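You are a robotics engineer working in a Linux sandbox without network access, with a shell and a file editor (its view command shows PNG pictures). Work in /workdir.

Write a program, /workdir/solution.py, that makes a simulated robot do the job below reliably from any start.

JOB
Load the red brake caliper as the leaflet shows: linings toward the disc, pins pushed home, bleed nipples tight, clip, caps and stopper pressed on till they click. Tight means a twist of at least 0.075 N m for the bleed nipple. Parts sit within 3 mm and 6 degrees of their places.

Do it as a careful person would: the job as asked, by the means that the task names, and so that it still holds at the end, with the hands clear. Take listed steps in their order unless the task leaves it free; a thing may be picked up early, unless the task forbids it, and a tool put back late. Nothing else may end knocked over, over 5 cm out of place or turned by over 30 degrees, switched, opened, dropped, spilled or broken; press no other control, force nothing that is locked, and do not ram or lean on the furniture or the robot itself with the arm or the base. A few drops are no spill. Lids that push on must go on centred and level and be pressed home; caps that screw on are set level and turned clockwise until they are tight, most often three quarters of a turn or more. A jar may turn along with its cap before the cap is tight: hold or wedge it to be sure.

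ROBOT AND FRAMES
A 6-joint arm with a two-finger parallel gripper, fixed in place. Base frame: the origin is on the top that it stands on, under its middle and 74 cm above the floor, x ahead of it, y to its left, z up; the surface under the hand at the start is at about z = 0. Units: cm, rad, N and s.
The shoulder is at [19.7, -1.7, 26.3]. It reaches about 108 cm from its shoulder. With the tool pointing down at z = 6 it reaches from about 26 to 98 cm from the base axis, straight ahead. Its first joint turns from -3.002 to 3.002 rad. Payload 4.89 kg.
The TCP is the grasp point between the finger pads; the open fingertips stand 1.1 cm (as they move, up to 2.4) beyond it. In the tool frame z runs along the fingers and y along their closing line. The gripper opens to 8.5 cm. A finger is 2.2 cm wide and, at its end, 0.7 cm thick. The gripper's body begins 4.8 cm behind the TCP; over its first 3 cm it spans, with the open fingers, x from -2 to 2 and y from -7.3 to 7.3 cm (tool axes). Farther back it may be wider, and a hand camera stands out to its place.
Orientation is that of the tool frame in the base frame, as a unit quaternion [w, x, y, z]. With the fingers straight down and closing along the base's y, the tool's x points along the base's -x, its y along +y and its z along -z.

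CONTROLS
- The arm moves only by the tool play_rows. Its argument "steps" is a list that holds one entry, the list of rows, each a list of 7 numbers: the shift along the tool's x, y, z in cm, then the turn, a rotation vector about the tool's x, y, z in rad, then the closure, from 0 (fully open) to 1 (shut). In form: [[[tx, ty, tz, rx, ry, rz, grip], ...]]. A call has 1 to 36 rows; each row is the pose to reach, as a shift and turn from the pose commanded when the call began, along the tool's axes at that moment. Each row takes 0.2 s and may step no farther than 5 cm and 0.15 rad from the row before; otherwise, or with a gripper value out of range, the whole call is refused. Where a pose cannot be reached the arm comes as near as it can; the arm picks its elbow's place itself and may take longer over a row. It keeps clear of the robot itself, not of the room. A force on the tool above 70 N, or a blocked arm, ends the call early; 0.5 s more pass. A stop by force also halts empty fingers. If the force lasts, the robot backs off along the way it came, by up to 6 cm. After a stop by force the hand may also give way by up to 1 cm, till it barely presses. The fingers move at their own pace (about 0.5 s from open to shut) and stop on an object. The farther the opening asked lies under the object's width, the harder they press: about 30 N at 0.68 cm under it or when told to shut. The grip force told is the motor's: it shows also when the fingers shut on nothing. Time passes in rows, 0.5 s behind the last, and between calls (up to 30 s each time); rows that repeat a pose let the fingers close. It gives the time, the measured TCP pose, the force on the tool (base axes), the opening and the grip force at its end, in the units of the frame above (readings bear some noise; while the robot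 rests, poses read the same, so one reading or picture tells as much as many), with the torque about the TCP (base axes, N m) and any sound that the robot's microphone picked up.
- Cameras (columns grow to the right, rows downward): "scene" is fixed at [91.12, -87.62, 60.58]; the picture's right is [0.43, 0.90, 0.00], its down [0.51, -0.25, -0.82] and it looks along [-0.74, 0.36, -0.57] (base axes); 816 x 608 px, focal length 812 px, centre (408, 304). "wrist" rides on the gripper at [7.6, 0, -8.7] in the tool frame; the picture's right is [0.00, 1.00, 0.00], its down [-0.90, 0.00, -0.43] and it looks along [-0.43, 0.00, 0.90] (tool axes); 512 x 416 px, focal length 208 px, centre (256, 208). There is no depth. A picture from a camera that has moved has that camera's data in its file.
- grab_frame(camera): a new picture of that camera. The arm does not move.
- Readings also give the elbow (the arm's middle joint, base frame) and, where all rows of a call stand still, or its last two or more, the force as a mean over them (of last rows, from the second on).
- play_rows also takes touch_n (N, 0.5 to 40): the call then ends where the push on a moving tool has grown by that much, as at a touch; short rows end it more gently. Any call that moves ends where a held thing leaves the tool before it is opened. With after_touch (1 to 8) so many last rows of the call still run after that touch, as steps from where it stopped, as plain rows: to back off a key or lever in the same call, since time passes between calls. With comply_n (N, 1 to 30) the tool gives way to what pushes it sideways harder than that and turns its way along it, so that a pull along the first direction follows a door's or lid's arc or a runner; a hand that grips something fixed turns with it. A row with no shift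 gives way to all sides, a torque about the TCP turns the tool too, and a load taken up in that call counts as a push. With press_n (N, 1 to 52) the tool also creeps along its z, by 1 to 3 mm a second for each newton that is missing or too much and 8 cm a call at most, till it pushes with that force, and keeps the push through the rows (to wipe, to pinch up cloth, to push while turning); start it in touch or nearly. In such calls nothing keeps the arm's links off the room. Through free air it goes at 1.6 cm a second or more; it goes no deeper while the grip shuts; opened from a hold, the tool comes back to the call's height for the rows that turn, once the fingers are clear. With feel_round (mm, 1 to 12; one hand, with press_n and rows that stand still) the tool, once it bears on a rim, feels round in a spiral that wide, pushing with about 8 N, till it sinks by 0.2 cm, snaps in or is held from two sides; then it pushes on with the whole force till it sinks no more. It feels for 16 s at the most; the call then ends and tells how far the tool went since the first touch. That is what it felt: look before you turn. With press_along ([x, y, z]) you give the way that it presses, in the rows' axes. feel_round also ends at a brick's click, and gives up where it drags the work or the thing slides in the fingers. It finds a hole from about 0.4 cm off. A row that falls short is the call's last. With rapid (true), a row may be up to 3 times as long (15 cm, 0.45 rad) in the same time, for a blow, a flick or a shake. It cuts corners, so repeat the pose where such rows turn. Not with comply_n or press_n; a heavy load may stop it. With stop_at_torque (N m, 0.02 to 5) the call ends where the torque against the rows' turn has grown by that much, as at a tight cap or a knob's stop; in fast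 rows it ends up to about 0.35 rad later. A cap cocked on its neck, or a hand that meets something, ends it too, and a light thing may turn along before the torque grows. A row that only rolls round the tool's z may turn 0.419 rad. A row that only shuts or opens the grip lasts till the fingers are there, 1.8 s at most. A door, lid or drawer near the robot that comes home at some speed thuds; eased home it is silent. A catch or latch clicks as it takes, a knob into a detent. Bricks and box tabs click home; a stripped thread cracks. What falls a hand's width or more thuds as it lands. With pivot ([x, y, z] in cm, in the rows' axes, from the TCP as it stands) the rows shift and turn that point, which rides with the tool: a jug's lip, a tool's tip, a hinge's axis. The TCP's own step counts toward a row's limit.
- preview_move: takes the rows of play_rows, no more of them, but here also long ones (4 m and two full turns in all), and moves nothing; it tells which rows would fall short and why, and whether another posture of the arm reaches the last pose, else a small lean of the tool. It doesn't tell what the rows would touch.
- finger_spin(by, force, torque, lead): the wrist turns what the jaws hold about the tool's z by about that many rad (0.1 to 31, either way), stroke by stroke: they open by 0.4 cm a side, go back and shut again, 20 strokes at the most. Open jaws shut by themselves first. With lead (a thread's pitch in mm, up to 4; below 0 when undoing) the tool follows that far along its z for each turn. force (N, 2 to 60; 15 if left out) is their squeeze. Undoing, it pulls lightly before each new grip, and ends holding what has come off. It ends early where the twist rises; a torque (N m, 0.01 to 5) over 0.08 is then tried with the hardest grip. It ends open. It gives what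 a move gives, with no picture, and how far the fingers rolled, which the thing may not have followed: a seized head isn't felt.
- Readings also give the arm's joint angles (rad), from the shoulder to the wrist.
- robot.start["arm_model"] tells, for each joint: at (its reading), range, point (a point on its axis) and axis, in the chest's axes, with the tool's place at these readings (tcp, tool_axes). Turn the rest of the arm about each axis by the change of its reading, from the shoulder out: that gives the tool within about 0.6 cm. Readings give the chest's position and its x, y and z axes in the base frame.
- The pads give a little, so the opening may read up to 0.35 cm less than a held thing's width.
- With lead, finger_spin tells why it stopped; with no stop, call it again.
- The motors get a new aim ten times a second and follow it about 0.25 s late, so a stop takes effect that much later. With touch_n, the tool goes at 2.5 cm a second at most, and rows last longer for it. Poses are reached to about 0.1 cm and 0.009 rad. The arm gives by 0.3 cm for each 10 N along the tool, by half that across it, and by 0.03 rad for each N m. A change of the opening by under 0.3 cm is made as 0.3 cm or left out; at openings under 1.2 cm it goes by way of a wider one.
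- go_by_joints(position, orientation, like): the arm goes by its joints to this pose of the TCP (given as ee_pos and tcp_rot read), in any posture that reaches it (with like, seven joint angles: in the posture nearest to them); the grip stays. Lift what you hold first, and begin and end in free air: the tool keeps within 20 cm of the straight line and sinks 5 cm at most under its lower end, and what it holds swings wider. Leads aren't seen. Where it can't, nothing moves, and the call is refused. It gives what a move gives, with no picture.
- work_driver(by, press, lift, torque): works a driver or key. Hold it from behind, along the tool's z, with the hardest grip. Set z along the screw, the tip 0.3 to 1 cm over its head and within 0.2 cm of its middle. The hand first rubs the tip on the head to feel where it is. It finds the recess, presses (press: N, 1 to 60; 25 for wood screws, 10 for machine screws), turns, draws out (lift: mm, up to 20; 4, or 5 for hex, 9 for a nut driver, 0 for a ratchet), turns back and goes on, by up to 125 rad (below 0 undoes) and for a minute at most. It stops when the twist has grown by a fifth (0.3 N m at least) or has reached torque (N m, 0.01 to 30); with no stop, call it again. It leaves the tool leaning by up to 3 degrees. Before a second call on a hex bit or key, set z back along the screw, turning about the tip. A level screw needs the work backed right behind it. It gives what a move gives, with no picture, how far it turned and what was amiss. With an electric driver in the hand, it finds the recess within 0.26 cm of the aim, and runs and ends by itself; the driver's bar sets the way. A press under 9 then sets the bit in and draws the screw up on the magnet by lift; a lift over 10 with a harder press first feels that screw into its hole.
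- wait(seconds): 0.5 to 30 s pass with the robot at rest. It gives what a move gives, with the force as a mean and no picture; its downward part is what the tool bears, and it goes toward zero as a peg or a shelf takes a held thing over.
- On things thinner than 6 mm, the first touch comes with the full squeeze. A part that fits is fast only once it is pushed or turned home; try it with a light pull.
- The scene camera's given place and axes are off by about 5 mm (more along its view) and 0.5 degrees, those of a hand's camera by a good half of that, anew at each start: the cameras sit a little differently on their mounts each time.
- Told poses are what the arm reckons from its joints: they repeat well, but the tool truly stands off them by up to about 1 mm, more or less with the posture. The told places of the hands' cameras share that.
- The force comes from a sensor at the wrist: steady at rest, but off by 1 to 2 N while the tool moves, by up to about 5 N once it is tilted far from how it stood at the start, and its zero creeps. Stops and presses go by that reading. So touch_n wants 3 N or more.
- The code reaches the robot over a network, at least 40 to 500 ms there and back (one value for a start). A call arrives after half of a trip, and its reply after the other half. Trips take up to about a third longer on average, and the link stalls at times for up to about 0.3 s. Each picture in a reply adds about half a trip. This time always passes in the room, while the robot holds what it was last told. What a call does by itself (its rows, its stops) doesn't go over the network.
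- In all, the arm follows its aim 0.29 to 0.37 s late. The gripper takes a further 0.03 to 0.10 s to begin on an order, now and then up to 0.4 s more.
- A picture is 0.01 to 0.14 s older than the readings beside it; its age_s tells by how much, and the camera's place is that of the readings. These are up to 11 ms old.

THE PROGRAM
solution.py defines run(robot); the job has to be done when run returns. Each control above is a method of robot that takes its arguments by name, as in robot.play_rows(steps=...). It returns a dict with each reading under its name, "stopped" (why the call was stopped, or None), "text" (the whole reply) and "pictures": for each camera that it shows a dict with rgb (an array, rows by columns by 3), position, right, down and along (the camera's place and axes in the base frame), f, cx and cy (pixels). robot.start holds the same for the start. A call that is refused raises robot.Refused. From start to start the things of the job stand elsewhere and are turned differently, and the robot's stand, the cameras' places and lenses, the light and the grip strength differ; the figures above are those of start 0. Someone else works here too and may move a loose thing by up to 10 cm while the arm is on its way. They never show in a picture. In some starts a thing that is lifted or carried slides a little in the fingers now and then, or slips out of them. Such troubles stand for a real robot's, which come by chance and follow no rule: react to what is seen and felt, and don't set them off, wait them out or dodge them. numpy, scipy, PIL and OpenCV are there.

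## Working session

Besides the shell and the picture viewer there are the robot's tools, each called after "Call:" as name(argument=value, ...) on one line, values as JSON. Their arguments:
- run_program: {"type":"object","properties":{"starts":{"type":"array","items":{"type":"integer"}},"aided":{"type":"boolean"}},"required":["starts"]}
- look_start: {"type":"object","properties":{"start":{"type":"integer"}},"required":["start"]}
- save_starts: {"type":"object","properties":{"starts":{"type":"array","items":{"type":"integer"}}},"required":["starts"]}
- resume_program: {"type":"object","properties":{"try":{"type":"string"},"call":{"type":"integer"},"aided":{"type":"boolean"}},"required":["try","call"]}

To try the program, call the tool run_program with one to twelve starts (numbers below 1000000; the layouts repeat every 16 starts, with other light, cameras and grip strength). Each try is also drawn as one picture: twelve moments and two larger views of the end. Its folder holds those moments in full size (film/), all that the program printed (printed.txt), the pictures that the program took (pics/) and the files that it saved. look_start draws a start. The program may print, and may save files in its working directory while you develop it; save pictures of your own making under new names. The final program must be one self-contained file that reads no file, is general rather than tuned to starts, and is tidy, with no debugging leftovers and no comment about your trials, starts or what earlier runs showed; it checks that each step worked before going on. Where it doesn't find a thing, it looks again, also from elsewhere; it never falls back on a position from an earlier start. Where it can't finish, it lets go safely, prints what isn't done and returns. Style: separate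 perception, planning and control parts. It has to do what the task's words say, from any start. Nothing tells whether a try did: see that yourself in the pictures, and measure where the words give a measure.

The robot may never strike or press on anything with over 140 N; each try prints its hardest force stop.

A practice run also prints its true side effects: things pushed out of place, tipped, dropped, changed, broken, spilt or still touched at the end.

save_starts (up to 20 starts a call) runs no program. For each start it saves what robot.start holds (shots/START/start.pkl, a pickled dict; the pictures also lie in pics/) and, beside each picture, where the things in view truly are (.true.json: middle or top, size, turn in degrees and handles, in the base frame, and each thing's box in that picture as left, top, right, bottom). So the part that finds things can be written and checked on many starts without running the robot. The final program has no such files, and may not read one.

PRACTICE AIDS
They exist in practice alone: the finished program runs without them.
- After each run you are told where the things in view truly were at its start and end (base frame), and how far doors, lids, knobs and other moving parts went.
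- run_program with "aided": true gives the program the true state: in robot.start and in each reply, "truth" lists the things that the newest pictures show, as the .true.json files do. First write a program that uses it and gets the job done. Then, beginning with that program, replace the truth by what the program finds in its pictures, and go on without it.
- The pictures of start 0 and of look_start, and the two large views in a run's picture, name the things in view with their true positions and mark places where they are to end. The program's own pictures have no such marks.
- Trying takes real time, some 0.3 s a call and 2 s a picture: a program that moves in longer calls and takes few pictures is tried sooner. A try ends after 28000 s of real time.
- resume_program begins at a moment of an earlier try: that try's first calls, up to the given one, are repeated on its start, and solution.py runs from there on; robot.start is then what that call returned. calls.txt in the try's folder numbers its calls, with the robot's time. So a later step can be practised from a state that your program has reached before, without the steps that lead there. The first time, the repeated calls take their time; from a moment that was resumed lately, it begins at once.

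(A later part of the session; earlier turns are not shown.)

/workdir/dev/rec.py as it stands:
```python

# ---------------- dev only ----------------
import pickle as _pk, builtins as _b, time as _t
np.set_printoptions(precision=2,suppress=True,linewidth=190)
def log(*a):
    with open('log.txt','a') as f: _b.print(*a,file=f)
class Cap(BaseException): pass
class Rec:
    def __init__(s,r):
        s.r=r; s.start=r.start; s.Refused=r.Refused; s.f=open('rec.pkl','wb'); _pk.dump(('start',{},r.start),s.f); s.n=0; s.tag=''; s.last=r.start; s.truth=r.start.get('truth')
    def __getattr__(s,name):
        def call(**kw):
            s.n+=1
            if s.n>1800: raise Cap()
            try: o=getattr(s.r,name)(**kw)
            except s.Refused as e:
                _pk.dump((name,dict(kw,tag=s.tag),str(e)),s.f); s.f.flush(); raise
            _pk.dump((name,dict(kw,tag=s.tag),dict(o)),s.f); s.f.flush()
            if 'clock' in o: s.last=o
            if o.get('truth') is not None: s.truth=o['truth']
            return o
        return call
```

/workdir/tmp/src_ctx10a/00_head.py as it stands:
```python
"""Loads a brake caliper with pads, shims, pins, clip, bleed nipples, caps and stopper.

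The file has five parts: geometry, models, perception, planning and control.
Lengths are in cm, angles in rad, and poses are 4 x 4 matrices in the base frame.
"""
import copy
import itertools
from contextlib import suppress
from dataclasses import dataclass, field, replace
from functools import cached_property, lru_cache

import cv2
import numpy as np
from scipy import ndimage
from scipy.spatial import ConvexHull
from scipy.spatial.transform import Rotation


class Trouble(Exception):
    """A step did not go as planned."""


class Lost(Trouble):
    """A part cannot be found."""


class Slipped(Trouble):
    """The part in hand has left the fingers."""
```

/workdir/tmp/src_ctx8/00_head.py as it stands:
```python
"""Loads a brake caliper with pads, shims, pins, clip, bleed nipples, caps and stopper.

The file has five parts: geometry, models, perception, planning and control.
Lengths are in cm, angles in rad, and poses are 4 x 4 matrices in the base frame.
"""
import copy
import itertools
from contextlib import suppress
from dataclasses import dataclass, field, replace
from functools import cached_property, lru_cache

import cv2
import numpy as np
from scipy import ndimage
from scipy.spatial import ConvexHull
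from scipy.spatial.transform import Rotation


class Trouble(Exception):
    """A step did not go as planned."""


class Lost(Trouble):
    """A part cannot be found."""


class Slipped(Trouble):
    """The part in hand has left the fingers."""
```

```bash
cd /workdir; wc -l src/*.py; cat src/54_job.py
```

```text
    34 src/00_head.py
    82 src/10_geometry.py
   216 src/20_models.py
   188 src/22_kinds.py
   108 src/30_view.py
   110 src/32_edges.py
   322 src/34_parts.py
    68 src/36_bench.py
   220 src/38_world.py
   299 src/40_plan.py
   223 src/42_grips.py
   133 src/50_hand.py
   191 src/52_scout.py
   263 src/54_job.py
  2457 total
# ---- Fitting the parts ---------------------------------------------------------------

class Fitting:
    """The work of getting one part into its seat."""
    TORQUE = 0.18

    def __init__(self, scout, part):
        self.scout, self.hand, self.world = scout, scout.hand, scout.world
        self.part, self.kind, self.seat = part, part.kind, part.seat
        self.way, self.grasp = part.way, None
        self.patience = 24      # how many more steps may be spent on the part
        self.fumbles = 0        # how often in a row it could not be taken
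        self.pushes = 0         # how often it was pushed or turned since it was put in

    def planner(self):
        return GripPlanner(self.scout.planner, self.world, self.part)

    def carry_out(self):
        """Takes one step after the other with the part, till it is home."""
        self.part.done = False
        while self.patience > 0:
            self.patience -= 1
            try:
                self.step()
            except Lost:
                break
            except Trouble as trouble:
                print(f"{self.kind.name}: {trouble}")
            finally:
                with suppress(Trouble):
                    self.let_go()
            if self.part.done:
                return
        raise Trouble(f"could not fit the {self.kind.name}")

    def step(self):
        """A part that is captive in the caliper is checked by touch, any other by sight as well."""
        part = self.part
        if not (self.kind.captive and part.gap() < np.inf and (part.fast or self.pushes < 2)):
            self.scout.locate(part)
        if part.fast and part.gap() < (0.6 if self.pushes > 1 else 0.3):
            part.done = True
        elif part.gap() == np.inf or self.pushes > 2 and not part.fast:
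            self.transfer()
        else:
            self.drive_home()

    def transfer(self):
        """Takes the part to its seat, or lays it down if it needs another grip or another look."""
        planner, part, around = self.planner(), self.part, self.world.terrain()
        grasp, balked = planner.grasp(part.pose, around), self.pushes > 1
        part.fast, self.pushes = False, 0
        part.letdowns.append(origin(part.pose))
        if part.gap() == np.inf and (grasp is None or self.fumbles > 1):
            self.drag(*planner.drag(part.pose, around))
            return
        if grasp is None:
            raise Trouble("found no way to take it out")
        self.take(grasp)
        part.letdowns.pop()
        places = planner.seats + planner.stages
        if balked or not self.deliver(planner, lambda: planner.place(grasp, places)):
            self.scout.planner.shunned.append(grasp.tool)
            if not any(self.deliver(planner, lambda: planner.rest(grasp)) for _ in range(2)):
                self.set_down(planner)

    def drag(self, tool, pull):
        """Draws the part under the fingertips to where the fingers can get round it."""
        hand, self.fumbles = self.hand, 0
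        self.scout.hover(shift(0, 0, 3) @ tool, 0)
        self.scout.planner.shunned.append(tool)
        if hand.advance(shift(0, 0, -0.6) @ tool):
            raise Trouble("it has been moved")
        if hand.pose[2, 3] > tool[2, 3] + 0.8:
            raise Trouble("the hand met something")
        hand.glide(shift(0, 0, -0.2) @ hand.aim)
        hand.glide(shift(pull) @ hand.aim, 0.3, touch_n=20)
        self.part.pose = shift(0.5 * pull) @ self.part.pose

    def deliver(self, planner, choose):
        """Carries the part to the place chosen for its present hold. Tells whether it is there."""
        for _ in range(4):
            place = choose()
            if place is None:
                return False
            before = planner.way_in(place)[0] @ inverse(self.grasp.held)
            if not self.carry(shift(0, 0, 1.5) @ before, planner.terrain):
                return False
            if self.check_hold() < 0.25:
                break
        if self.insert(planner, place):
            return True
        if place.gap is None:
            self.scout.planner.shunned.append(place.pose @ inverse(self.grasp.held))
        self.patience -= 2
        return False

    def carry(self, tool, terrain):
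        """Moves the hand with the part through free air. Tells whether it got there."""
        try:
            self.scout.travel(tool, terrain, Body(self.kind.shape, self.grasp.held))
        except Slipped:
            raise
        except Trouble:
            return False
        return True

    def set_down(self, planner):
        """Lowers the part, turned as it is, till it touches: on a bare spot if it can get there."""
        hand = self.hand
        across = planner.free_spot() + 9 * Z - origin(hand.aim @ self.grasp.held)
        self.carry(shift(across) @ hand.aim, planner.terrain)
        hand.advance(shift(0, 0, -hand.aim[2, 3]) @ hand.aim, 5, 0.4)

    def take(self, grasp):
        """Grips the part, if it is still there, and lifts it free."""
        hand, part, terrain = self.hand, self.part, self.world.terrain()
        lacking = 1 - self.scout.planner.headroom(terrain, grasp.tool[None], grasp.opening)[0]
        self.scout.hover(shift(0, 0, max(lacking, 2)) @ grasp.tool, grasp.opening)
        tried_here = any(length(origin(part.pose) - spot) < 0.3 for spot in part.letdowns[:-1])
        if not tried_here and self.world.has_moved(part, self.scout.view()):
            raise Trouble("it has been moved")
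        self.fumbles += 1
        self.lower(grasp.tool)
        if part.shape is SHIM and grasp.width > 1:
            self.graze(grasp)
        hand.squeeze(grasp.width)
        self.grasp = grasp
        if not grasp.holds(hand.opening):
            self.scout.planner.shunned.append(grasp.tool)
            part.misses.append(grasp.width)
            raise Trouble("the fingers missed it")
        short = origin(grasp.tool - hand.pose) @ hand.pose[:3, :3]
        grasp.held = shift(short * (1, 0, 1)) @ grasp.held
        out = 2.5 * Z if part.gap() == np.inf else (part.gap() - self.kind.entry - 1) * self.way
        if not hand.advance(shift(out) @ hand.aim, 12, 0.4):
            raise Trouble("it is stuck")
        self.check_hold()
        self.fumbles = 0

    def graze(self, grasp):
        """Sets the hand so high that its tips, which advance as they shut, just touch down."""
        hand, advance = self.hand, fingertip(grasp.width) - fingertip(grasp.opening)
        hand.advance(shift(0, 0, -advance - 0.4) @ grasp.tool, 3, 0.08)
        hand.glide(shift(0, 0, advance * np.cos(tilt(hand.aim))) @ hand.aim)

    def lower(self, tool):
        """Lowers the empty hand to a pose beside the part."""
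        hand = self.hand
        with suppress(Trouble):
            if hand.advance(shift(0, 0, 1.5) @ tool, 5, 0.4):
                if hand.advance(tool) or hand.pose[2, 3] < tool[2, 3] + 0.12:
                    return
        self.scout.planner.shunned.append(tool)
        raise Trouble("the hand met something")

    def check_hold(self):
        """Measures how the part sits in the fingers. Tells how far it has moved there."""
        hand, grasp, part = self.hand, self.grasp, self.part
        part.pose = before = hand.pose @ grasp.held
        if hand.opening < grasp.width and not grasp.holds(hand.opening):
            raise Slipped("it is no longer in the fingers")
        if part.shape is SHIM and grasp.width < 1:      # it stands edge-on to the wrist camera
            return 0
        views = [self.scout.view()] + [self.scout.side_view() for _ in range(self.kind.captive)]
        part.pose, _ = self.world.fit_held(part, views, hand.pose, grasp)
        grasp.held = inverse(hand.pose) @ part.pose
        return length(transform(part.pose, part.shape.corners)
                      - transform(before, part.shape.corners)).max()

    def insert(self, planner, place):
        """Feels the part into a place, as far as the fingers can take it. Tells whether it went."""
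        hand, kind, way, clicks = self.hand, self.kind, place.way, self.hand.clicks
        before, *goals = planner.way_in(place) @ inverse(self.grasp.held)
        if not hand.advance(before, 5, 0.4):
            return False
        aside, snug = np.zeros(3), place.gap is None or not kind.captive
        for goal in goals:
            for aside in aside + planner.offsets(way):
                last = hand.aim
                hand.glide(shift(aside - dot(origin(goal - last), way) * way) @ goal, 0.15)
                if snug and hand.sideways_push(way) > 7:
                    hand.glide(shift(0.25 * way) @ last, 0.15)
                    break
                free = hand.advance(shift(aside) @ goal, kind.nudge)
                if free or dot(origin(goals[-1] - hand.pose), way) < place.caught:
                    break
                hand.glide(shift(-0.25 * way) @ hand.aim)
            else:
                hand.advance(shift(aside) @ before, 12, 0.4)
                return False
        if kind.clicks and place.gap == 0 and tilt(hand.pose) < 20 * DEG:
            hand.press(way, kind.push)
        self.part.fast = hand.clicks > clicks
        return True

    def let_go(self):
        """Opens the fingers, if they hold the part, and lifts the hand clear."""
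        hand, grasp, part = self.hand, self.grasp, self.part
        if grasp is not None:
            part.pose, self.grasp = hand.pose @ grasp.held, None
            if part.gap() == np.inf:
                part.pose = self.world.fallen(part)
            hand.set_opening(float(np.clip(max(grasp.width, hand.opening) + 0.5, 1.3, OPEN)))
        lacking = 0 if part.done else self.scout.lack_of_room()
        clear = shift(0, 0, lacking) @ hand.aim
        for opening in (hand.asked, hand.asked + 0.6, hand.asked + 1.5, 0) if lacking > 0 else ():
            hand.set_opening(min(opening, OPEN))
            if hand.advance(clear, 12, 0.4):
                break

    def drive_home(self):
        """Screws or pushes in a part that stands in its seat."""
        planner, self.pushes = self.planner(), self.pushes + 1
        if self.kind.shape is NIPPLE:
            self.screw(planner.over(origin(self.seat) - 0.1 * Z, 2.6))
        else:
            self.poke(planner.poke())

    def poke(self, tool):
        """Pushes the part home with the shut fingers, and feels how far in it is."""
        hand, part, clicks = self.hand, self.part, self.hand.clicks
        before = shift(-(part.gap() + 0.8) * self.way) @ tool
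        self.scout.hover(shift(0, 0, 2) @ before, 0)
        if not hand.advance(before, 5, 0.4) and self.way[2] > -0.5:
            part.pose = shift(-1.5 * self.way) @ part.pose
            raise Trouble("the fingers met something")
        if hand.advance(shift(0.6 * self.way) @ tool) and hand.clicks == clicks:
            part.pose = None
            raise Trouble("it is not in its seat")
        gap = dot(origin(tool - hand.press(self.way, self.kind.push)), self.way)
        hand.glide(shift(-0.5 * self.way) @ hand.aim)
        part.pose = shift(-max(gap, 0) * self.way) @ self.seat
        part.fast = hand.clicks > clicks or gap < 0.15

    def screw(self, tool):
        """Turns the nipple till it is tight, and till it stays so at a second try."""
        hand = self.hand
        self.scout.hover(shift(0, 0, 3.5) @ tool, 2.6)
        self.lower(tool)
        for _ in range(8):
            tight, rolled = hand.spin(2 * np.pi, self.TORQUE)
            self.part.fast = tight and rolled < 0.5
            if self.part.fast:
                return
            hand.glide(rigid(hand.aim[:3, :3], origin(tool)))
        raise Trouble("it does not come tight")


def run(robot):
    """Fits the parts in the leaflet's order, then looks the uppermost ones over once more."""
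    scout = Scout(Hand(robot), Planner(robot.start))
    try:
        scout.unfold()
        scout.survey()
        parts = scout.world.parts
        for part in parts + [part for part in parts if part.kind.clicks]:
            Fitting(scout, part).carry_out()
    except Exception as trouble:
        parts = scout.world.parts if scout.world else [Part(kind) for kind in KINDS]
        print(f"Stopped: {trouble}. Not done:",
              ", ".join(part.kind.name for part in parts if not part.done))
    scout.withdraw()
```

```bash
cd /workdir; cat src/50_hand.py; cat build.sh
```

```text
# ======================================================================================
# Control
# ======================================================================================

def tool_pose(reply):
    return rigid(Rotation.from_quat(np.roll(reply["tcp_rot"], -1)).as_matrix(), reply["ee_pos"])


class Hand:
    """Sends motions to the robot and keeps its latest readings."""

    def __init__(self, robot):
        self.robot, self.clicks, self.laden = robot, 0, False
        self._read(robot.start)
        self.aim, self.asked, self.unloaded = self.pose, min(self.opening, OPEN), self.force

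    def _read(self, reply):
        self.pose, self.opening = tool_pose(reply), reply["opening"]
        self.force, self.stopped = np.array(reply["ft_force"]), reply["stopped"]
        self.joints = np.array(reply["joint angles"])
        self.clicks += any(word in str(reply.get("heard")) for word in ("snap", "click"))
        self.short = any(key.startswith("out of reach") for key in reply)

    def _call(self, control, **arguments):
        try:
            reply = getattr(self.robot, control)(**arguments)
        except self.robot.Refused as refusal:
            raise Trouble(f"the robot refused a move: {refusal}") from None
        self._read(reply)
        if self.laden and "left the tool" in str(self.stopped):
            self.aim = self.pose
            raise Slipped("it slipped out of the fingers")
        return reply

    def body(self):
        return Body(gripper(round(min(self.opening, OPEN), 1)), self.pose)

    def picture(self, camera):
        return self.robot.grab_frame(camera=camera)["pictures"][camera]

    def play(self, path, **options):
        """Follows a path. Tells whether it got to the end of it."""
        path, closure = np.array(path), float(np.clip(1 - self.asked / OPEN, 0, 1))
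        while len(path):
            rows = untwist(inverse(self.aim) @ path[:36])
            count = np.argmax(np.r_[length(rows[:, 3:]) > 2.6, True])
            self._call("play_rows", steps=[[row + [closure] for row in rows[:count].tolist()]],
                       **options)
            if "on the row's line" in str(self.stopped):
                way = unit(origin(path[count - 1] - self.aim))
                self.aim = shift(way * dot(origin(self.pose - self.aim), way)) @ self.aim
                return False
            if self.stopped or self.short:
                self.aim = self.pose
                return False
            self.aim, path = path[count - 1], path[count:]
        return True

    def glide(self, goal, stride=1.0, **options):
        """Moves along a straight line. Tells whether it got there."""
        step = untwist(inverse(self.aim) @ goal)
        count = int(max(length(step[:3]) / stride, length(step[3:]) / 0.1)) + 1
        return self.play(self.aim @ twist(np.linspace(0, step, count + 1)[1:]), **options)

    def hop(self, pose, joints):
        """Goes to a pose by the joints, in the posture nearest to the given one."""
        orientation = np.roll(Rotation.from_matrix(pose[:3, :3]).as_quat(), 1)
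        self._call("go_by_joints", position=origin(pose).tolist(),
                   orientation=orientation.tolist(), like=joints.tolist())
        self.aim = self.pose
        if self.stopped:
            raise Trouble(f"the arm was stopped on its way: {self.stopped}")

    def set_opening(self, opening):
        if opening != self.asked:
            self.asked, self.laden = opening, False
            self.play([self.aim])

    def squeeze(self, width):
        """Grips hard. Wide jaws are not told to shut, lest their tips run on into the table."""
        self.set_opening(width - 1.1 if width > 3 else 0)
        self.laden = True

    def note_free_air(self):
        """Zeroes the force, and draws the aim, which every stop blurs, toward the measured pose."""
        self.aim = self.aim @ twist(0.25 * untwist(inverse(self.aim) @ self.pose))
        self.unloaded = self.force

    def resistance(self, way):
        return dot(self.unloaded - self.force, way)

    def sideways_push(self, way):
        return length(np.cross(self.unloaded - self.force, way))

    def advance(self, goal, limit=4, stride=0.15):
        """Moves straight on till something resists with that force. Tells whether nothing did."""
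        way = unit(origin(goal) - origin(self.aim))
        for _ in range(8):
            if self.glide(goal, stride, touch_n=limit) and self.resistance(way) < limit:
                return True
            if self.short or "blocked" in str(self.stopped):
                self.glide(shift(-0.5 * way) @ self.aim)
                raise Trouble("the arm did not get to its place")
            ahead = dot(origin(goal) - origin(self.aim), way)
            self.glide(shift(min(0.1 + 0.04 * limit, ahead) * way) @ self.aim, 0.15)
            if self.resistance(way) > 0.8 * limit:
                break
        self.ease_off(way)
        return False

    def press(self, way, force):
        """Pushes on till it clicks or the force is reached. Tells how far it then had got."""
        clicks = self.clicks
        for _ in range(force // 3 + 8):
            if self.clicks > clicks or self.resistance(way) > force:
                break
            self.glide(shift(0.18 * way) @ self.aim, 0.1)
        deepest = self.pose
        self.ease_off(way)
        return deepest

    def ease_off(self, way):
        """Takes back as much of the aim as the arm has not been able to follow."""
        lag = max(dot(origin(self.aim) - origin(self.pose), way), 0)
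        self.glide(shift(-lag * way) @ self.aim, 0.3)

    def spin(self, angle, torque):
        """Screws in what is between the jaws. Tells whether the torque came, and the turn made."""
        reply = self._call("finger_spin", by=angle, force=15, torque=torque, lead=1.0)
        self.aim, self.asked = self.pose, self.opening
        return "rose to the torque" in str(self.stopped), abs(reply.get("fingers rolled", 0))


#!/bin/bash
cd /workdir; if [ "$1" = final ]; then cat src/*.py > solution.py; else cat src/*.py dev/rec.py dev/trace.py $1 > solution.py; fi; python3 -m pyflakes solution.py 2>/dev/null; python3 -c "import ast;ast.parse(open('/workdir/solution.py').read())"
```

```bash
cd /workdir; cat src/00_head.py src/22_kinds.py
```

```text
"""Loads a brake caliper with pads, shims, pins, clip, bleed nipples, caps and stopper.

The bench and the parts are found by fitting their shapes to the pictures. Each part is then
looked at closely, taken with a grip that suits both where it lies and where it goes, felt into
its seat, driven home and checked; a part that has moved or fallen is sought again.

The file has five parts: geometry, models, perception, planning and control.
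Lengths are in cm, angles in rad, and poses are 4 x 4 matrices in the base frame.
"""
import copy
import itertools
from contextlib import suppress
from dataclasses import dataclass, field, replace
from functools import cached_property, lru_cache

import cv2
import numpy as np
from scipy import ndimage
from scipy.spatial import ConvexHull
from scipy.spatial.transform import Rotation


class Trouble(Exception):
    """A step did not go as planned."""


class Lost(Trouble):
    """A part cannot be found."""


class Slipped(Trouble):
    """The part in hand has left the fingers."""


# ---- Kinds of parts ------------------------------------------------------------------

@dataclass(frozen=True)
class Faces:
    """Two opposite faces by which a part can be taken.

    They lie in a frame whose y is the closing line; `bearing` holds their extent along its x
    and z, and the fingers are aimed at the anchors.
    """
    frame: np.ndarray
    width: float
    bearing: tuple
    anchors: tuple = ((0, 0),)
    angles: int = 24            # from how many sides the fingers may come
    flaw: float = 0             # how much worse this is than the best way to take the part
    bite: float = 0.35          # how far inside a finger's outline a touch holds fully

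    def grips(self, shape):
        """Tool poses in the part's frame that hold well and leave it room, and their flaws."""
        (x0, x1), (z0, z1) = self.bearing
        size, tip = np.hypot(x1 - x0, z1 - z0), fingertip(self.width)
        cell, sides = (0.2, 3) if min(x1 - x0, z1 - z0) > 3 else (0.1, 7)
        face = np.mgrid[x0:x1 + 0.01:cell, :1, z0:z1 + 0.01:cell].reshape(3, -1).T
        aims = [shift(x, 0, z) for x, z in self.anchors]
        offsets = [shift(side, 0, depth - tip) for side in np.linspace(-0.75, 0.75, sides)
                   for depth in (0.02, 0.25, 0.42, 0.58, 0.8, 1.1, 1.6)]
        tools = (np.array(aims)[:, None, None] @ turn(Y, circle(self.angles))[:, None]
                 @ np.array(offsets)).reshape(-1, 4, 4)

        def touch(tools):
            """How much of the face is covered, how well, how far apart, and how far off centre."""
            x, _, z = np.moveaxis(transform(inverse(tools), face), -1, 0)
            inset = np.minimum(1.1 - np.abs(x), np.minimum(tip - z, 3.5 - tip + z))
            covered = np.clip(1.4 * inset / self.bite - 0.4, 0, 1)
            count = covered.sum(1) + 1e-6
            middle = covered @ face / count[:, None]
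            spread = (covered @ dot(face, face) / count - dot(middle, middle)).clip(0)
            aside = np.abs(dot(covered, x) / count)
            return np.c_[count, covered.max(1), np.sqrt(12 * spread), aside]

        def leaves_room(tools):
            skin = transform(inverse(tools), shape.skin[::len(shape.skin) // 250 + 1, :3])
            return ~np.any([solid.holds(skin, 0.1).any(1)
                            for solid in gripper(self.width + 0.3).solids], 0)

        count, hold, span, aside = in_batches(touch, tools).T
        flaws = (self.flaw + 4 * (1 - np.minimum(span / min(1.5, size), 1)) + 4 * (1 - hold)
                 + 0.5 * (1 - count / count.max()) + 0.3 * aside)
        good = (span > 0.45) & (hold > 0.6)
        good[good] = in_batches(leaves_room, self.frame @ tools[good])
        return self.frame @ tools[good], flaws[good]


class Rims(Faces):
    """The edges of a thin plate that lies flat, to be caught by one corner of each finger."""

    def grips(self, shape):
        leans = np.array([20, 30, -20, -30]) * DEG
        corners = turn(Y, leans) @ shift(np.outer(np.sign(leans), 1.1 * X)
                                         - fingertip(self.width) * Z)
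        tools = [self.frame @ shift(x, 0, z) @ turn(Y, side) @ corners
                 for x, z in self.anchors for side in (-np.pi / 2, np.pi / 2)]
        return np.concatenate(tools), np.full(len(tools) * len(leans), self.flaw)


@dataclass(eq=False)
class Kind:
    """A kind of part: how it can be held and laid down, and how it goes into the caliper.

    A gap is a distance before the seat, along the way in.
    """
    name: str
    shape: Shape
    faces: list
    turns: int                  # how many turns about its z leave it the same
    rests: list                 # the poses in which it lies still on a level top
    seats: list                 # its places in the bench frame
    entry: float                # the gap at which it first meets the caliper
    releases: tuple             # the gaps at which the fingers may let go
    crown: float                # where on its z it can be pushed home
    push: float                 # the force that it may need for that
    caught: float = 0.35        # the gap under which it is past any rim
    nudge: float = 4            # the force that it may need till then
    clicks: bool = False        # whether it can be heard to go home
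    captive: bool = False       # whether it cannot fall out again once it is caught
    clarity: float = 1          # how well it shows in the caliper
    sure: float = 0.3           # the rating from which a fit is taken to be the part
    stores: tuple = ()          # where the bench has racks for it
    perches: tuple = ()         # where it can lie on a rack with its edges standing out
    lead_in: tuple = (0, 0)     # till which gap it keeps how much farther from the disc
    way: np.ndarray = field(default_factory=lambda: -Z)     # the way in, in the bench frame

    @cached_property
    def grips(self):
        """Tool poses in the part's frame, the widths that they hold, and their flaws."""
        sets = []
        for faces in self.faces:
            tools, flaws = faces.grips(self.shape)
            sets.append((tools, np.full(len(tools), faces.width), flaws))
            if self.turns == 1 or abs(faces.frame[2, 1]) > 0.5:     # no symmetry turns the hand
                sets.append((tools @ turn(Z, np.pi), *sets[-1][1:]))
        tools, widths, flaws = map(np.concatenate, zip(*sets))
        tip_foreshortened = (self.shape is PIN) & (tools[:, 2, 0] < 0)
        return tools, widths, flaws + 2 * tip_foreshortened

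    @cached_property
    def symmetries(self):
        return turn(Z, circle(self.turns))


def _kinds():
    """The kinds of parts, in the leaflet's order."""
    same, about, sideways, upended = np.eye(4), turn(Z, np.pi), turn(Z, np.pi / 2), turn(X, np.pi)
    face_up, face_down, lying = turn(X, np.pi / 2), turn(X, -np.pi / 2), turn(Y, np.pi / 2)

    def rests(height, *ways):
        return [shift(0, 0, height) @ way for way in ways]

    def waist(width, low, high, aim=0, flaw=0):
        return Faces(shift(0, 0, (low + high) / 2), width,
                     ((0, 0), ((low - high) / 2, (high - low) / 2)), ((0, aim),), flaw=flaw)

    def ends(width, radius):
        return Faces(face_up, width, ((-radius, radius),) * 2, angles=1, flaw=2, bite=0.5)

    plate, lining = ((0, 1), (0, -2.6), (-3, -0.7), (3, -0.7)), shift(0, -0.25, -0.65)
    pad = Kind(
        "pad", PAD,
        [Faces(same, 1.5, ((-3.5, 3.5), (-3, 1.7)), plate),
         Faces(shift(0, 0.5, 0) @ sideways, 7.8, ((-0.2, 0.2), (-3.2, 1.7)), ((0, 0.9), (0, -0.7)),
               flaw=2),
         Faces(lining @ sideways, 7.25, ((-0.5, 0.5), (-2.2, 2.2)), ((-0.2, 1.2), (-0.2, -0.5)),
               flaw=2.5),
         Faces(lining @ face_up, 4.8, ((-3.4, 3.4), (-0.5, 0.5)), ((-2, 0.2), (0, 0.2), (2, 0.2)),
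               flaw=3),
         Faces(shift(0, 0.5, -0.65) @ face_up, 5.2, ((-1.5, 1.5), (-0.2, 0.2)), flaw=3.5)],
        turns=1, rests=rests(0.75, face_up, face_down) + rests(3.25, same),
        seats=[shift(0, -1.38, 5.25) @ about, shift(0, 1.38, 5.25)], entry=4.2,
        releases=(0.4, 0.7, 1.1, 1.6, 2.2), crown=1.95, push=8, caught=2.3, lead_in=(2.6, 0.1),
        captive=True, stores=[shift(RACK_X, y, 4.05) for y in PAD_SLOTS])
    shim = Kind(
        "shim", SHIM,
        [Faces(same, 0.2, ((-1.1, 1.1), (1.4, 3.8)), ((0, 3),)),
         Faces(same, 0.2, ((-3.9, 3.9), (-3.8, 1.4)), plate[1:], flaw=1),
         Faces(sideways, 7.8, ((-0.1, 0.1), (-3.5, 1.1)), ((0, -0.6), (0, -2)), flaw=2, bite=0.6),
         Rims(sideways, 7.8, (), ((0, -0.6), (0, -2)), flaw=5),
         Rims(face_up @ turn(Y, np.pi / 2), 7.6, (), flaw=6)],
        turns=2, rests=rests(0.1, face_up),
        seats=[shift(0, y, 5.8) for y in (-2.27, 2.27)], entry=6.5,
        releases=(0.1, 0.5, 1, 1.6, 2.2), crown=3.8, push=8, caught=2.3, lead_in=(4.5, 0.14),
        captive=True, clarity=0.4, stores=[shift(RACK_X, y, 4.6) for y in SHIM_SLOTS],
        perches=[shift(RACK_X, -1.7, 2.6) @ turn(Z, heading) @ face_up for heading in circle(4)])
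    pin = Kind(
        "pin", PIN, [waist(1.2, 3.2, 4.6), waist(0.6, -1, 2.5, flaw=3)], turns=24,
        rests=rests(0.46, turn(Y, 87.7 * DEG)),
        seats=[shift(x, -0.4, 7.7) @ face_up for x in (-2.4, 2.4)], entry=7.8,
        releases=(0.4, 1), crown=4.6, push=14, caught=1.1, nudge=8, way=Y,
        captive=True, clarity=0.7, stores=[shift(x, 6.4, 2.3) @ face_up for x in PIN_RESTS])
    clip = Kind(
        "clip", CLIP,
        [Faces(shift(0, 0, 0.4) @ sideways, 1.8, ((-0.8, 0.8), (-0.5, 0.5))),
         Faces(shift(0, 0, 0.3), 1.8, ((-0.8, 0.8), (-0.5, 0.6)), flaw=1),
         Faces(shift(0, 0, -0.5) @ sideways, 6.2, ((-0.9, 0.9), (-0.4, 0.4)), flaw=3)],
        turns=2, rests=rests(0.9, same, face_up, upended), seats=[shift(0, 0, 8.3)], entry=0.7,
        releases=(0, 0.3), crown=0.9, push=36, clicks=True)
    nipple = Kind(
        "bleed nipple", NIPPLE,
        [waist(1.6, -0.5, 0.5), waist(0.66, 0.5, 1.4, 0.45, 3), waist(0.95, -1.5, -0.5, -0.45, 3),
         ends(2.95, 0.3)],
        turns=24, rests=rests(0.7, lying),
        seats=[shift(*port, 7.8) for port in NIPPLE_PORTS], entry=0.92,
        releases=(0.35, 0.5, 0.62), crown=1.45, push=0, caught=0.65)
    cap = Kind(
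        "cap", CAP, [waist(1.4, -0.7, 0.7), ends(1.45, 0.5)], turns=24,
        rests=rests(0.8, same, upended) + rests(0.7, lying),
        seats=[shift(*port, 9.1) for port in NIPPLE_PORTS], entry=0.9, releases=(0, 0.3),
        crown=0.72, push=24, clicks=True, sure=0.45)
    stopper = Kind(
        "stopper", STOPPER,
        [waist(1.7, -0.3, 1.1), waist(0.96, -1.1, -0.3, -0.55, 3), ends(2.3, 0.4)], turns=24,
        rests=rests(0.87, lying) + rests(1.15, upended), seats=[shift(*STOPPER_PORT, 7.5)],
        entry=0.87, releases=(0.15, 0.3, 0.5), crown=1.15, push=36, caught=0.55, clicks=True)
    return pad, shim, pin, clip, nipple, cap, stopper


KINDS = _kinds()
```

```bash
cd /workdir; cat src/52_scout.py; sed -n 1320,1332p runs/034_start97/calls.txt | cut -c1-260
```

```text
# ---- Looking about -------------------------------------------------------------------

class Scout:
    """Moves the hand through free air and keeps the world up to date with its camera."""
    # Heading and pitch in degrees, and distance, of the views that calibrate the camera.
    ROUND_THE_CALIPER = ((-140, 0, 20), (-90, -18, 21), (-90, 25, 19), (0, -15, 22), (0, 45, 22),
                         (90, 45, 21), (120, 10, 20))
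    SURE, LIKELY = 0.3, 0.18

    def __init__(self, hand, planner):
        self.hand, self.planner, self.world = hand, planner, None

    def travel(self, goal, terrain, load=None):
        """Goes to a pose through free air."""
        hand = self.hand
        for _ in range(3):
            routes = self.planner.routes(terrain, hand.aim, goal, round(hand.opening, 1), load)
            path = next(routes, None)
            if path is None:
                break
            if hand.play(path):
                hand.note_free_air()
                return
            if hand.stopped:
                raise Trouble(f"the arm was stopped on its way: {hand.stopped}")
            hand.glide(shift(0, 0, 4) @ hand.pose, 2)
        self.planner.shunned.append(goal)
        raise Trouble("the arm did not get to its place")

    def lack_of_room(self):
        """How far the hand has to rise till it can open and shut without touching anything."""
        terrain, tools = self.world.terrain(), self.hand.aim[None]
        return 1.5 - min(self.planner.headroom(terrain, tools, opening)[0]
                         for opening in (0, 4.5, OPEN))

    def hover(self, tool, opening):
        """Takes the empty hand to a pose, with the fingers set to an opening."""
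        lacking = self.lack_of_room()
        if lacking > 0.7:
            self.hand.glide(shift(0, 0, lacking) @ self.hand.aim, 3)
        self.hand.set_opening(opening)
        self.travel(tool, self.world.terrain())

    def withdraw(self):
        """Lifts the hand clear of the work, as far as the arm can."""
        with suppress(Trouble):
            self.hand.glide(shift(0, 0, max(25 - self.hand.aim[2, 3], 0)) @ self.hand.aim, 3)

    def view(self):
        hand, world = self.hand.body(), self.world
        return View(self.hand.picture("wrist"), [hand], world.mount, world.table)

    def side_view(self):
        hand, first = self.hand.body(), self.world.overview
        return View(self.hand.picture("scene"), [hand], inverse(first.told) @ first.camera,
                    first.table)

    def tour(self, tools, terrain):
        """Pictures from those of the poses that can be reached."""
        views = []
        self.hand.set_opening(OPEN)
        for tool in tools:
            try:
                self.travel(tool, terrain)
            except Trouble:
                if self.hand.stopped:
                    raise
            else:
                views.append(self.view())
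        if not views:
            raise Lost("found no place to look from")
        return views

    def look_at(self, spots, heights, count, part=None):
        """Pictures of some spots, or of the part that they outline."""
        terrain, cover = self.world.terrain(), self.world.terrain(part)
        spots = spots + np.maximum(0.5 - cover.above(spots, cover.height), 0)[:, None] * Z
        return self.tour(self.planner.viewpoints(terrain, cover, self.hand.pose, spots, heights,
                                                 count, part is not None), terrain)

    def close_ups(self, part, count=3):
        corners = transform(part.pose, part.shape.corners)
        octants = rotate(part.pose, np.array(list(itertools.product((-1, 1), repeat=3))))
        spots = np.r_[corners[np.argmax(corners @ octants.T, 0)], [origin(part.pose)]]
        return self.look_at(spots, np.array([11.5, 14, 17, 21]) + 0.8 * part.shape.radius, count,
                            part)

    def sweep(self, frame, reach, heights, count):
        """Pictures of the table within some reach to each side of a frame."""
        grid = np.mgrid[-1:1:17j, -1:1:13j, :1].reshape(3, -1).T * (*reach, 0)
        spots = transform(frame, grid)
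        return self.look_at(spots[within_bounds(self.world.bodies(), spots)], heights, count)

    def unfold(self):
        """Brings the arm into its working posture, by moves that the robot finds clear."""
        try:
            for joints in self.planner.arm.unfolding(self.hand.joints):
                self.hand.hop(self.planner.arm.tool(joints), joints)
        except Trouble as trouble:
            raise Trouble(f"the arm cannot get clear of its mast: {trouble}") from None

    def glimpses(self):
        """Pictures in which to seek the bench: from where the arm is, then from all round."""
        hand = self.hand
        for lookout in (None, *self.planner.lookouts(hand.pose)):
            if lookout is not None:
                hand.glide(shift(0, 0, lookout[2, 3] - hand.aim[2, 3]) @ hand.aim, 4)
                hand.play(self.planner.line(hand.aim, lookout))
            yield from (View(hand.picture(camera)) for camera in ("scene", "wrist"))

    def round_the_caliper(self, pose):
        """Pictures of a supposed caliper from above and, if it is there, from close by."""
        self.world = World(pose)
        above = self.planner.aimed(pose @ shift(0, 0, 4), -90, 25, 38)
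        top, = self.tour([shift(0, 0, max(32 - above[2, 3], 0)) @ above], self.world.terrain())
        pose, rating = spot_bench(top)
        if rating < self.SURE:
            raise Lost("the caliper is not there")
        self.world.place_bench(pose)
        terrain = self.world.terrain()
        tools = np.array([self.planner.aimed(pose @ shift(0, 0, 4), *outlook)
                          for outlook in self.ROUND_THE_CALIPER])
        return self.tour(tools[self.planner.allows(terrain, tools)], terrain) + [top]

    def find_bench(self):
        """Finds the caliper and fits both cameras to it. Gives the pictures taken of it."""
        overview = View(self.hand.picture("scene"))
        for glimpse in self.glimpses():
            pose, rating = spot_bench(glimpse)
            try:
                views = self.round_the_caliper(pose) if rating > self.SURE else []
            except Lost:
                continue
            if views and self.world.learn_bench(views) > 0.35:
                self.world.learn_scene(overview)
                return views
        raise Trouble("cannot find the caliper")

    def survey(self):
        """Learns where the bench, the leaflet and the loose parts are."""
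        views, world = self.find_bench(), self.world
        views += self.sweep(world.bench.pose @ shift(3, -1.5, 0), (30, 19.5), (22, 28), 8)
        world.leaflet = Body(LEAFLET, spot_leaflet(views, world.bench))
        for part in sorted(world.parts, key=lambda part: part.shape is CAP):
            if part.pose is None:
                part.pose = next((pose for pose, _ in world.candidates(part, views, 5)), None)

    def confirm(self, part):
        """Fits a part anew to close-ups of where it is thought to be. Tells how sure that is."""
        for _ in range(3):
            try:
                pose, rating = self.world.fit_lying(part, self.close_ups(part))
            except Lost:
                return 0
            if rating <= 0:
                break
            moved, part.pose = length(origin(pose - part.pose)), pose
            if moved < 3 or rating < 0.1:
                break
        return rating

    def guesses(self, part):
        """Poses that a part may have: its last one, those round about, then those anywhere."""
        bench, sweeps = self.world.bench.pose, []
        if part.pose is not None:
            place = rigid(bench[:3, :3], origin(part.pose) * (1, 1, 0))
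            sweeps.append((place, (12, 12), (20, 26), 4))
            yield part.pose
        sweeps += [(bench @ shift(1, -5, 0), (41, 30), (22, 28), 12),
                   (bench, (10, 9), (14, 18), 8),
                   (bench @ shift(3, -1.5, 0), (32, 21), (16, 19), 14)]
        for sweep in sweeps:
            views = self.sweep(*sweep)
            fits = self.world.candidates(part, views, 4 + len(views) // 2)
            yield from (pose for pose, _ in fits[:3])

    def locate(self, part):
        """Finds a part's exact pose, wherever it has got to."""
        fits = []
        for part.pose in self.guesses(part):
            rating = self.confirm(part)
            doubt = 0.06 * sum(length(origin(part.pose) - spot) < 2 for spot in part.letdowns)
            if rating - doubt > part.kind.sure:
                return
            if rating > self.LIKELY:
                fits.append((rating - doubt, part.pose))
        part.pose = max(fits, key=lambda fit: fit[0], default=(0, None))[1]
        if part.pose is None:
            raise Lost("cannot find it")


1320 2525.2 s play_rows
1321 2525.4 s grab_frame
1322 2527.2 s play_rows
1323 2528.3 s play_rows
1324 2531.3 s play_rows
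1325 2532.6 s play_rows
1326 2535.2 s play_rows
1327 2536.8 s play_rows
1328 2539.3 s play_rows
1329 2539.5 s grab_frame
1330 2541.3 s play_rows
1331 2541.6 s grab_frame
1332 2543.1 s play_rows
```

```bash
cd /workdir; cat dev/lg2.sh; dev/lg2.sh 034_start97 1315 1400 | cut -c1-220 | head -90; grep -n "^ *132[2-8]" runs/034_start97/log.txt | cut -c1-300 | head -20
```

```text
#!/bin/bash
# lg2.sh run a b [n]: condensed log
awk -v a=$2 -v b=$3 '{n=($1=="!!")?$2:($1=="HOME")?$(NF-3):$1} n+0>=a && n+0<=b' /workdir/runs/$1/log.txt | sed -E 's/ +/ /g; s/\[ /[/g; s/ \]/]/g; s/([0-9]\.[0-9])[0-9]([] ])/\1\2/g; s/truth-est/te/; s/fit_lying/ly/' | awk '{k=$2} k==p && k=="blocked"{c++; next} {if(c) print " (+"c" blocked)"; c=0; p=k; print}' | cut -c1-125 | head -${4:-50}
 1319 place [5.5 -3.7 9.1] gap 0 tilt 45 w0.96
 1325 heard snap
 1333 ly cap [5.5 -3.7 9.2] z [-0. -0. 1.] r=0.9 moved 0.0 0deg te [-0.0 0.0 0.1] t0
 1339 blocked 0.7 before [5.4 -3.7 12.4] F[0.2 -0.3 0.9] w0.00
 1346 press [5.4 -3.6 12.4] clicks 3
 1347 poke [5.5 -3.7 12.2] False gap 0.18
 1355 ly cap [5.5 -3.7 9.1] z [-0. -0.0 1.] r=0.9 moved 0.0 0deg te [-0. -0. 0.1] t0
 1361 blocked 0.7 before [5.5 -3.7 12.4] F[-0.3 -0.5 1.3] w0.00
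 1368 press [5.5 -3.7 12.4] clicks 3
 1369 poke [5.5 -3.7 12.2] False gap 0.17
 1377 ly cap [5.5 -3.6 9.2] z [-0. -0.0 1.] r=0.9 moved 0.0 0deg te [-0.0 -0.0 0.1] t0
 1383 blocked 0.7 before [5.5 -3.7 12.4] F[-0.3 -0.9 1.4] w0.00
 1390 press [5.4 -3.6 12.4] clicks 3
 1391 poke [5.5 -3.7 12.2] False gap 0.17
 1399 ly cap [5.5 -3.7 9.1] z [0.0 0. 1.] r=0.8 moved 0.0 0deg te [0. 0.0 0.1] t0
 1399 grasp [5.5 -3.7 11.0] tilt 0 w1.4 o2.8 
266:    1325 heard snap
```

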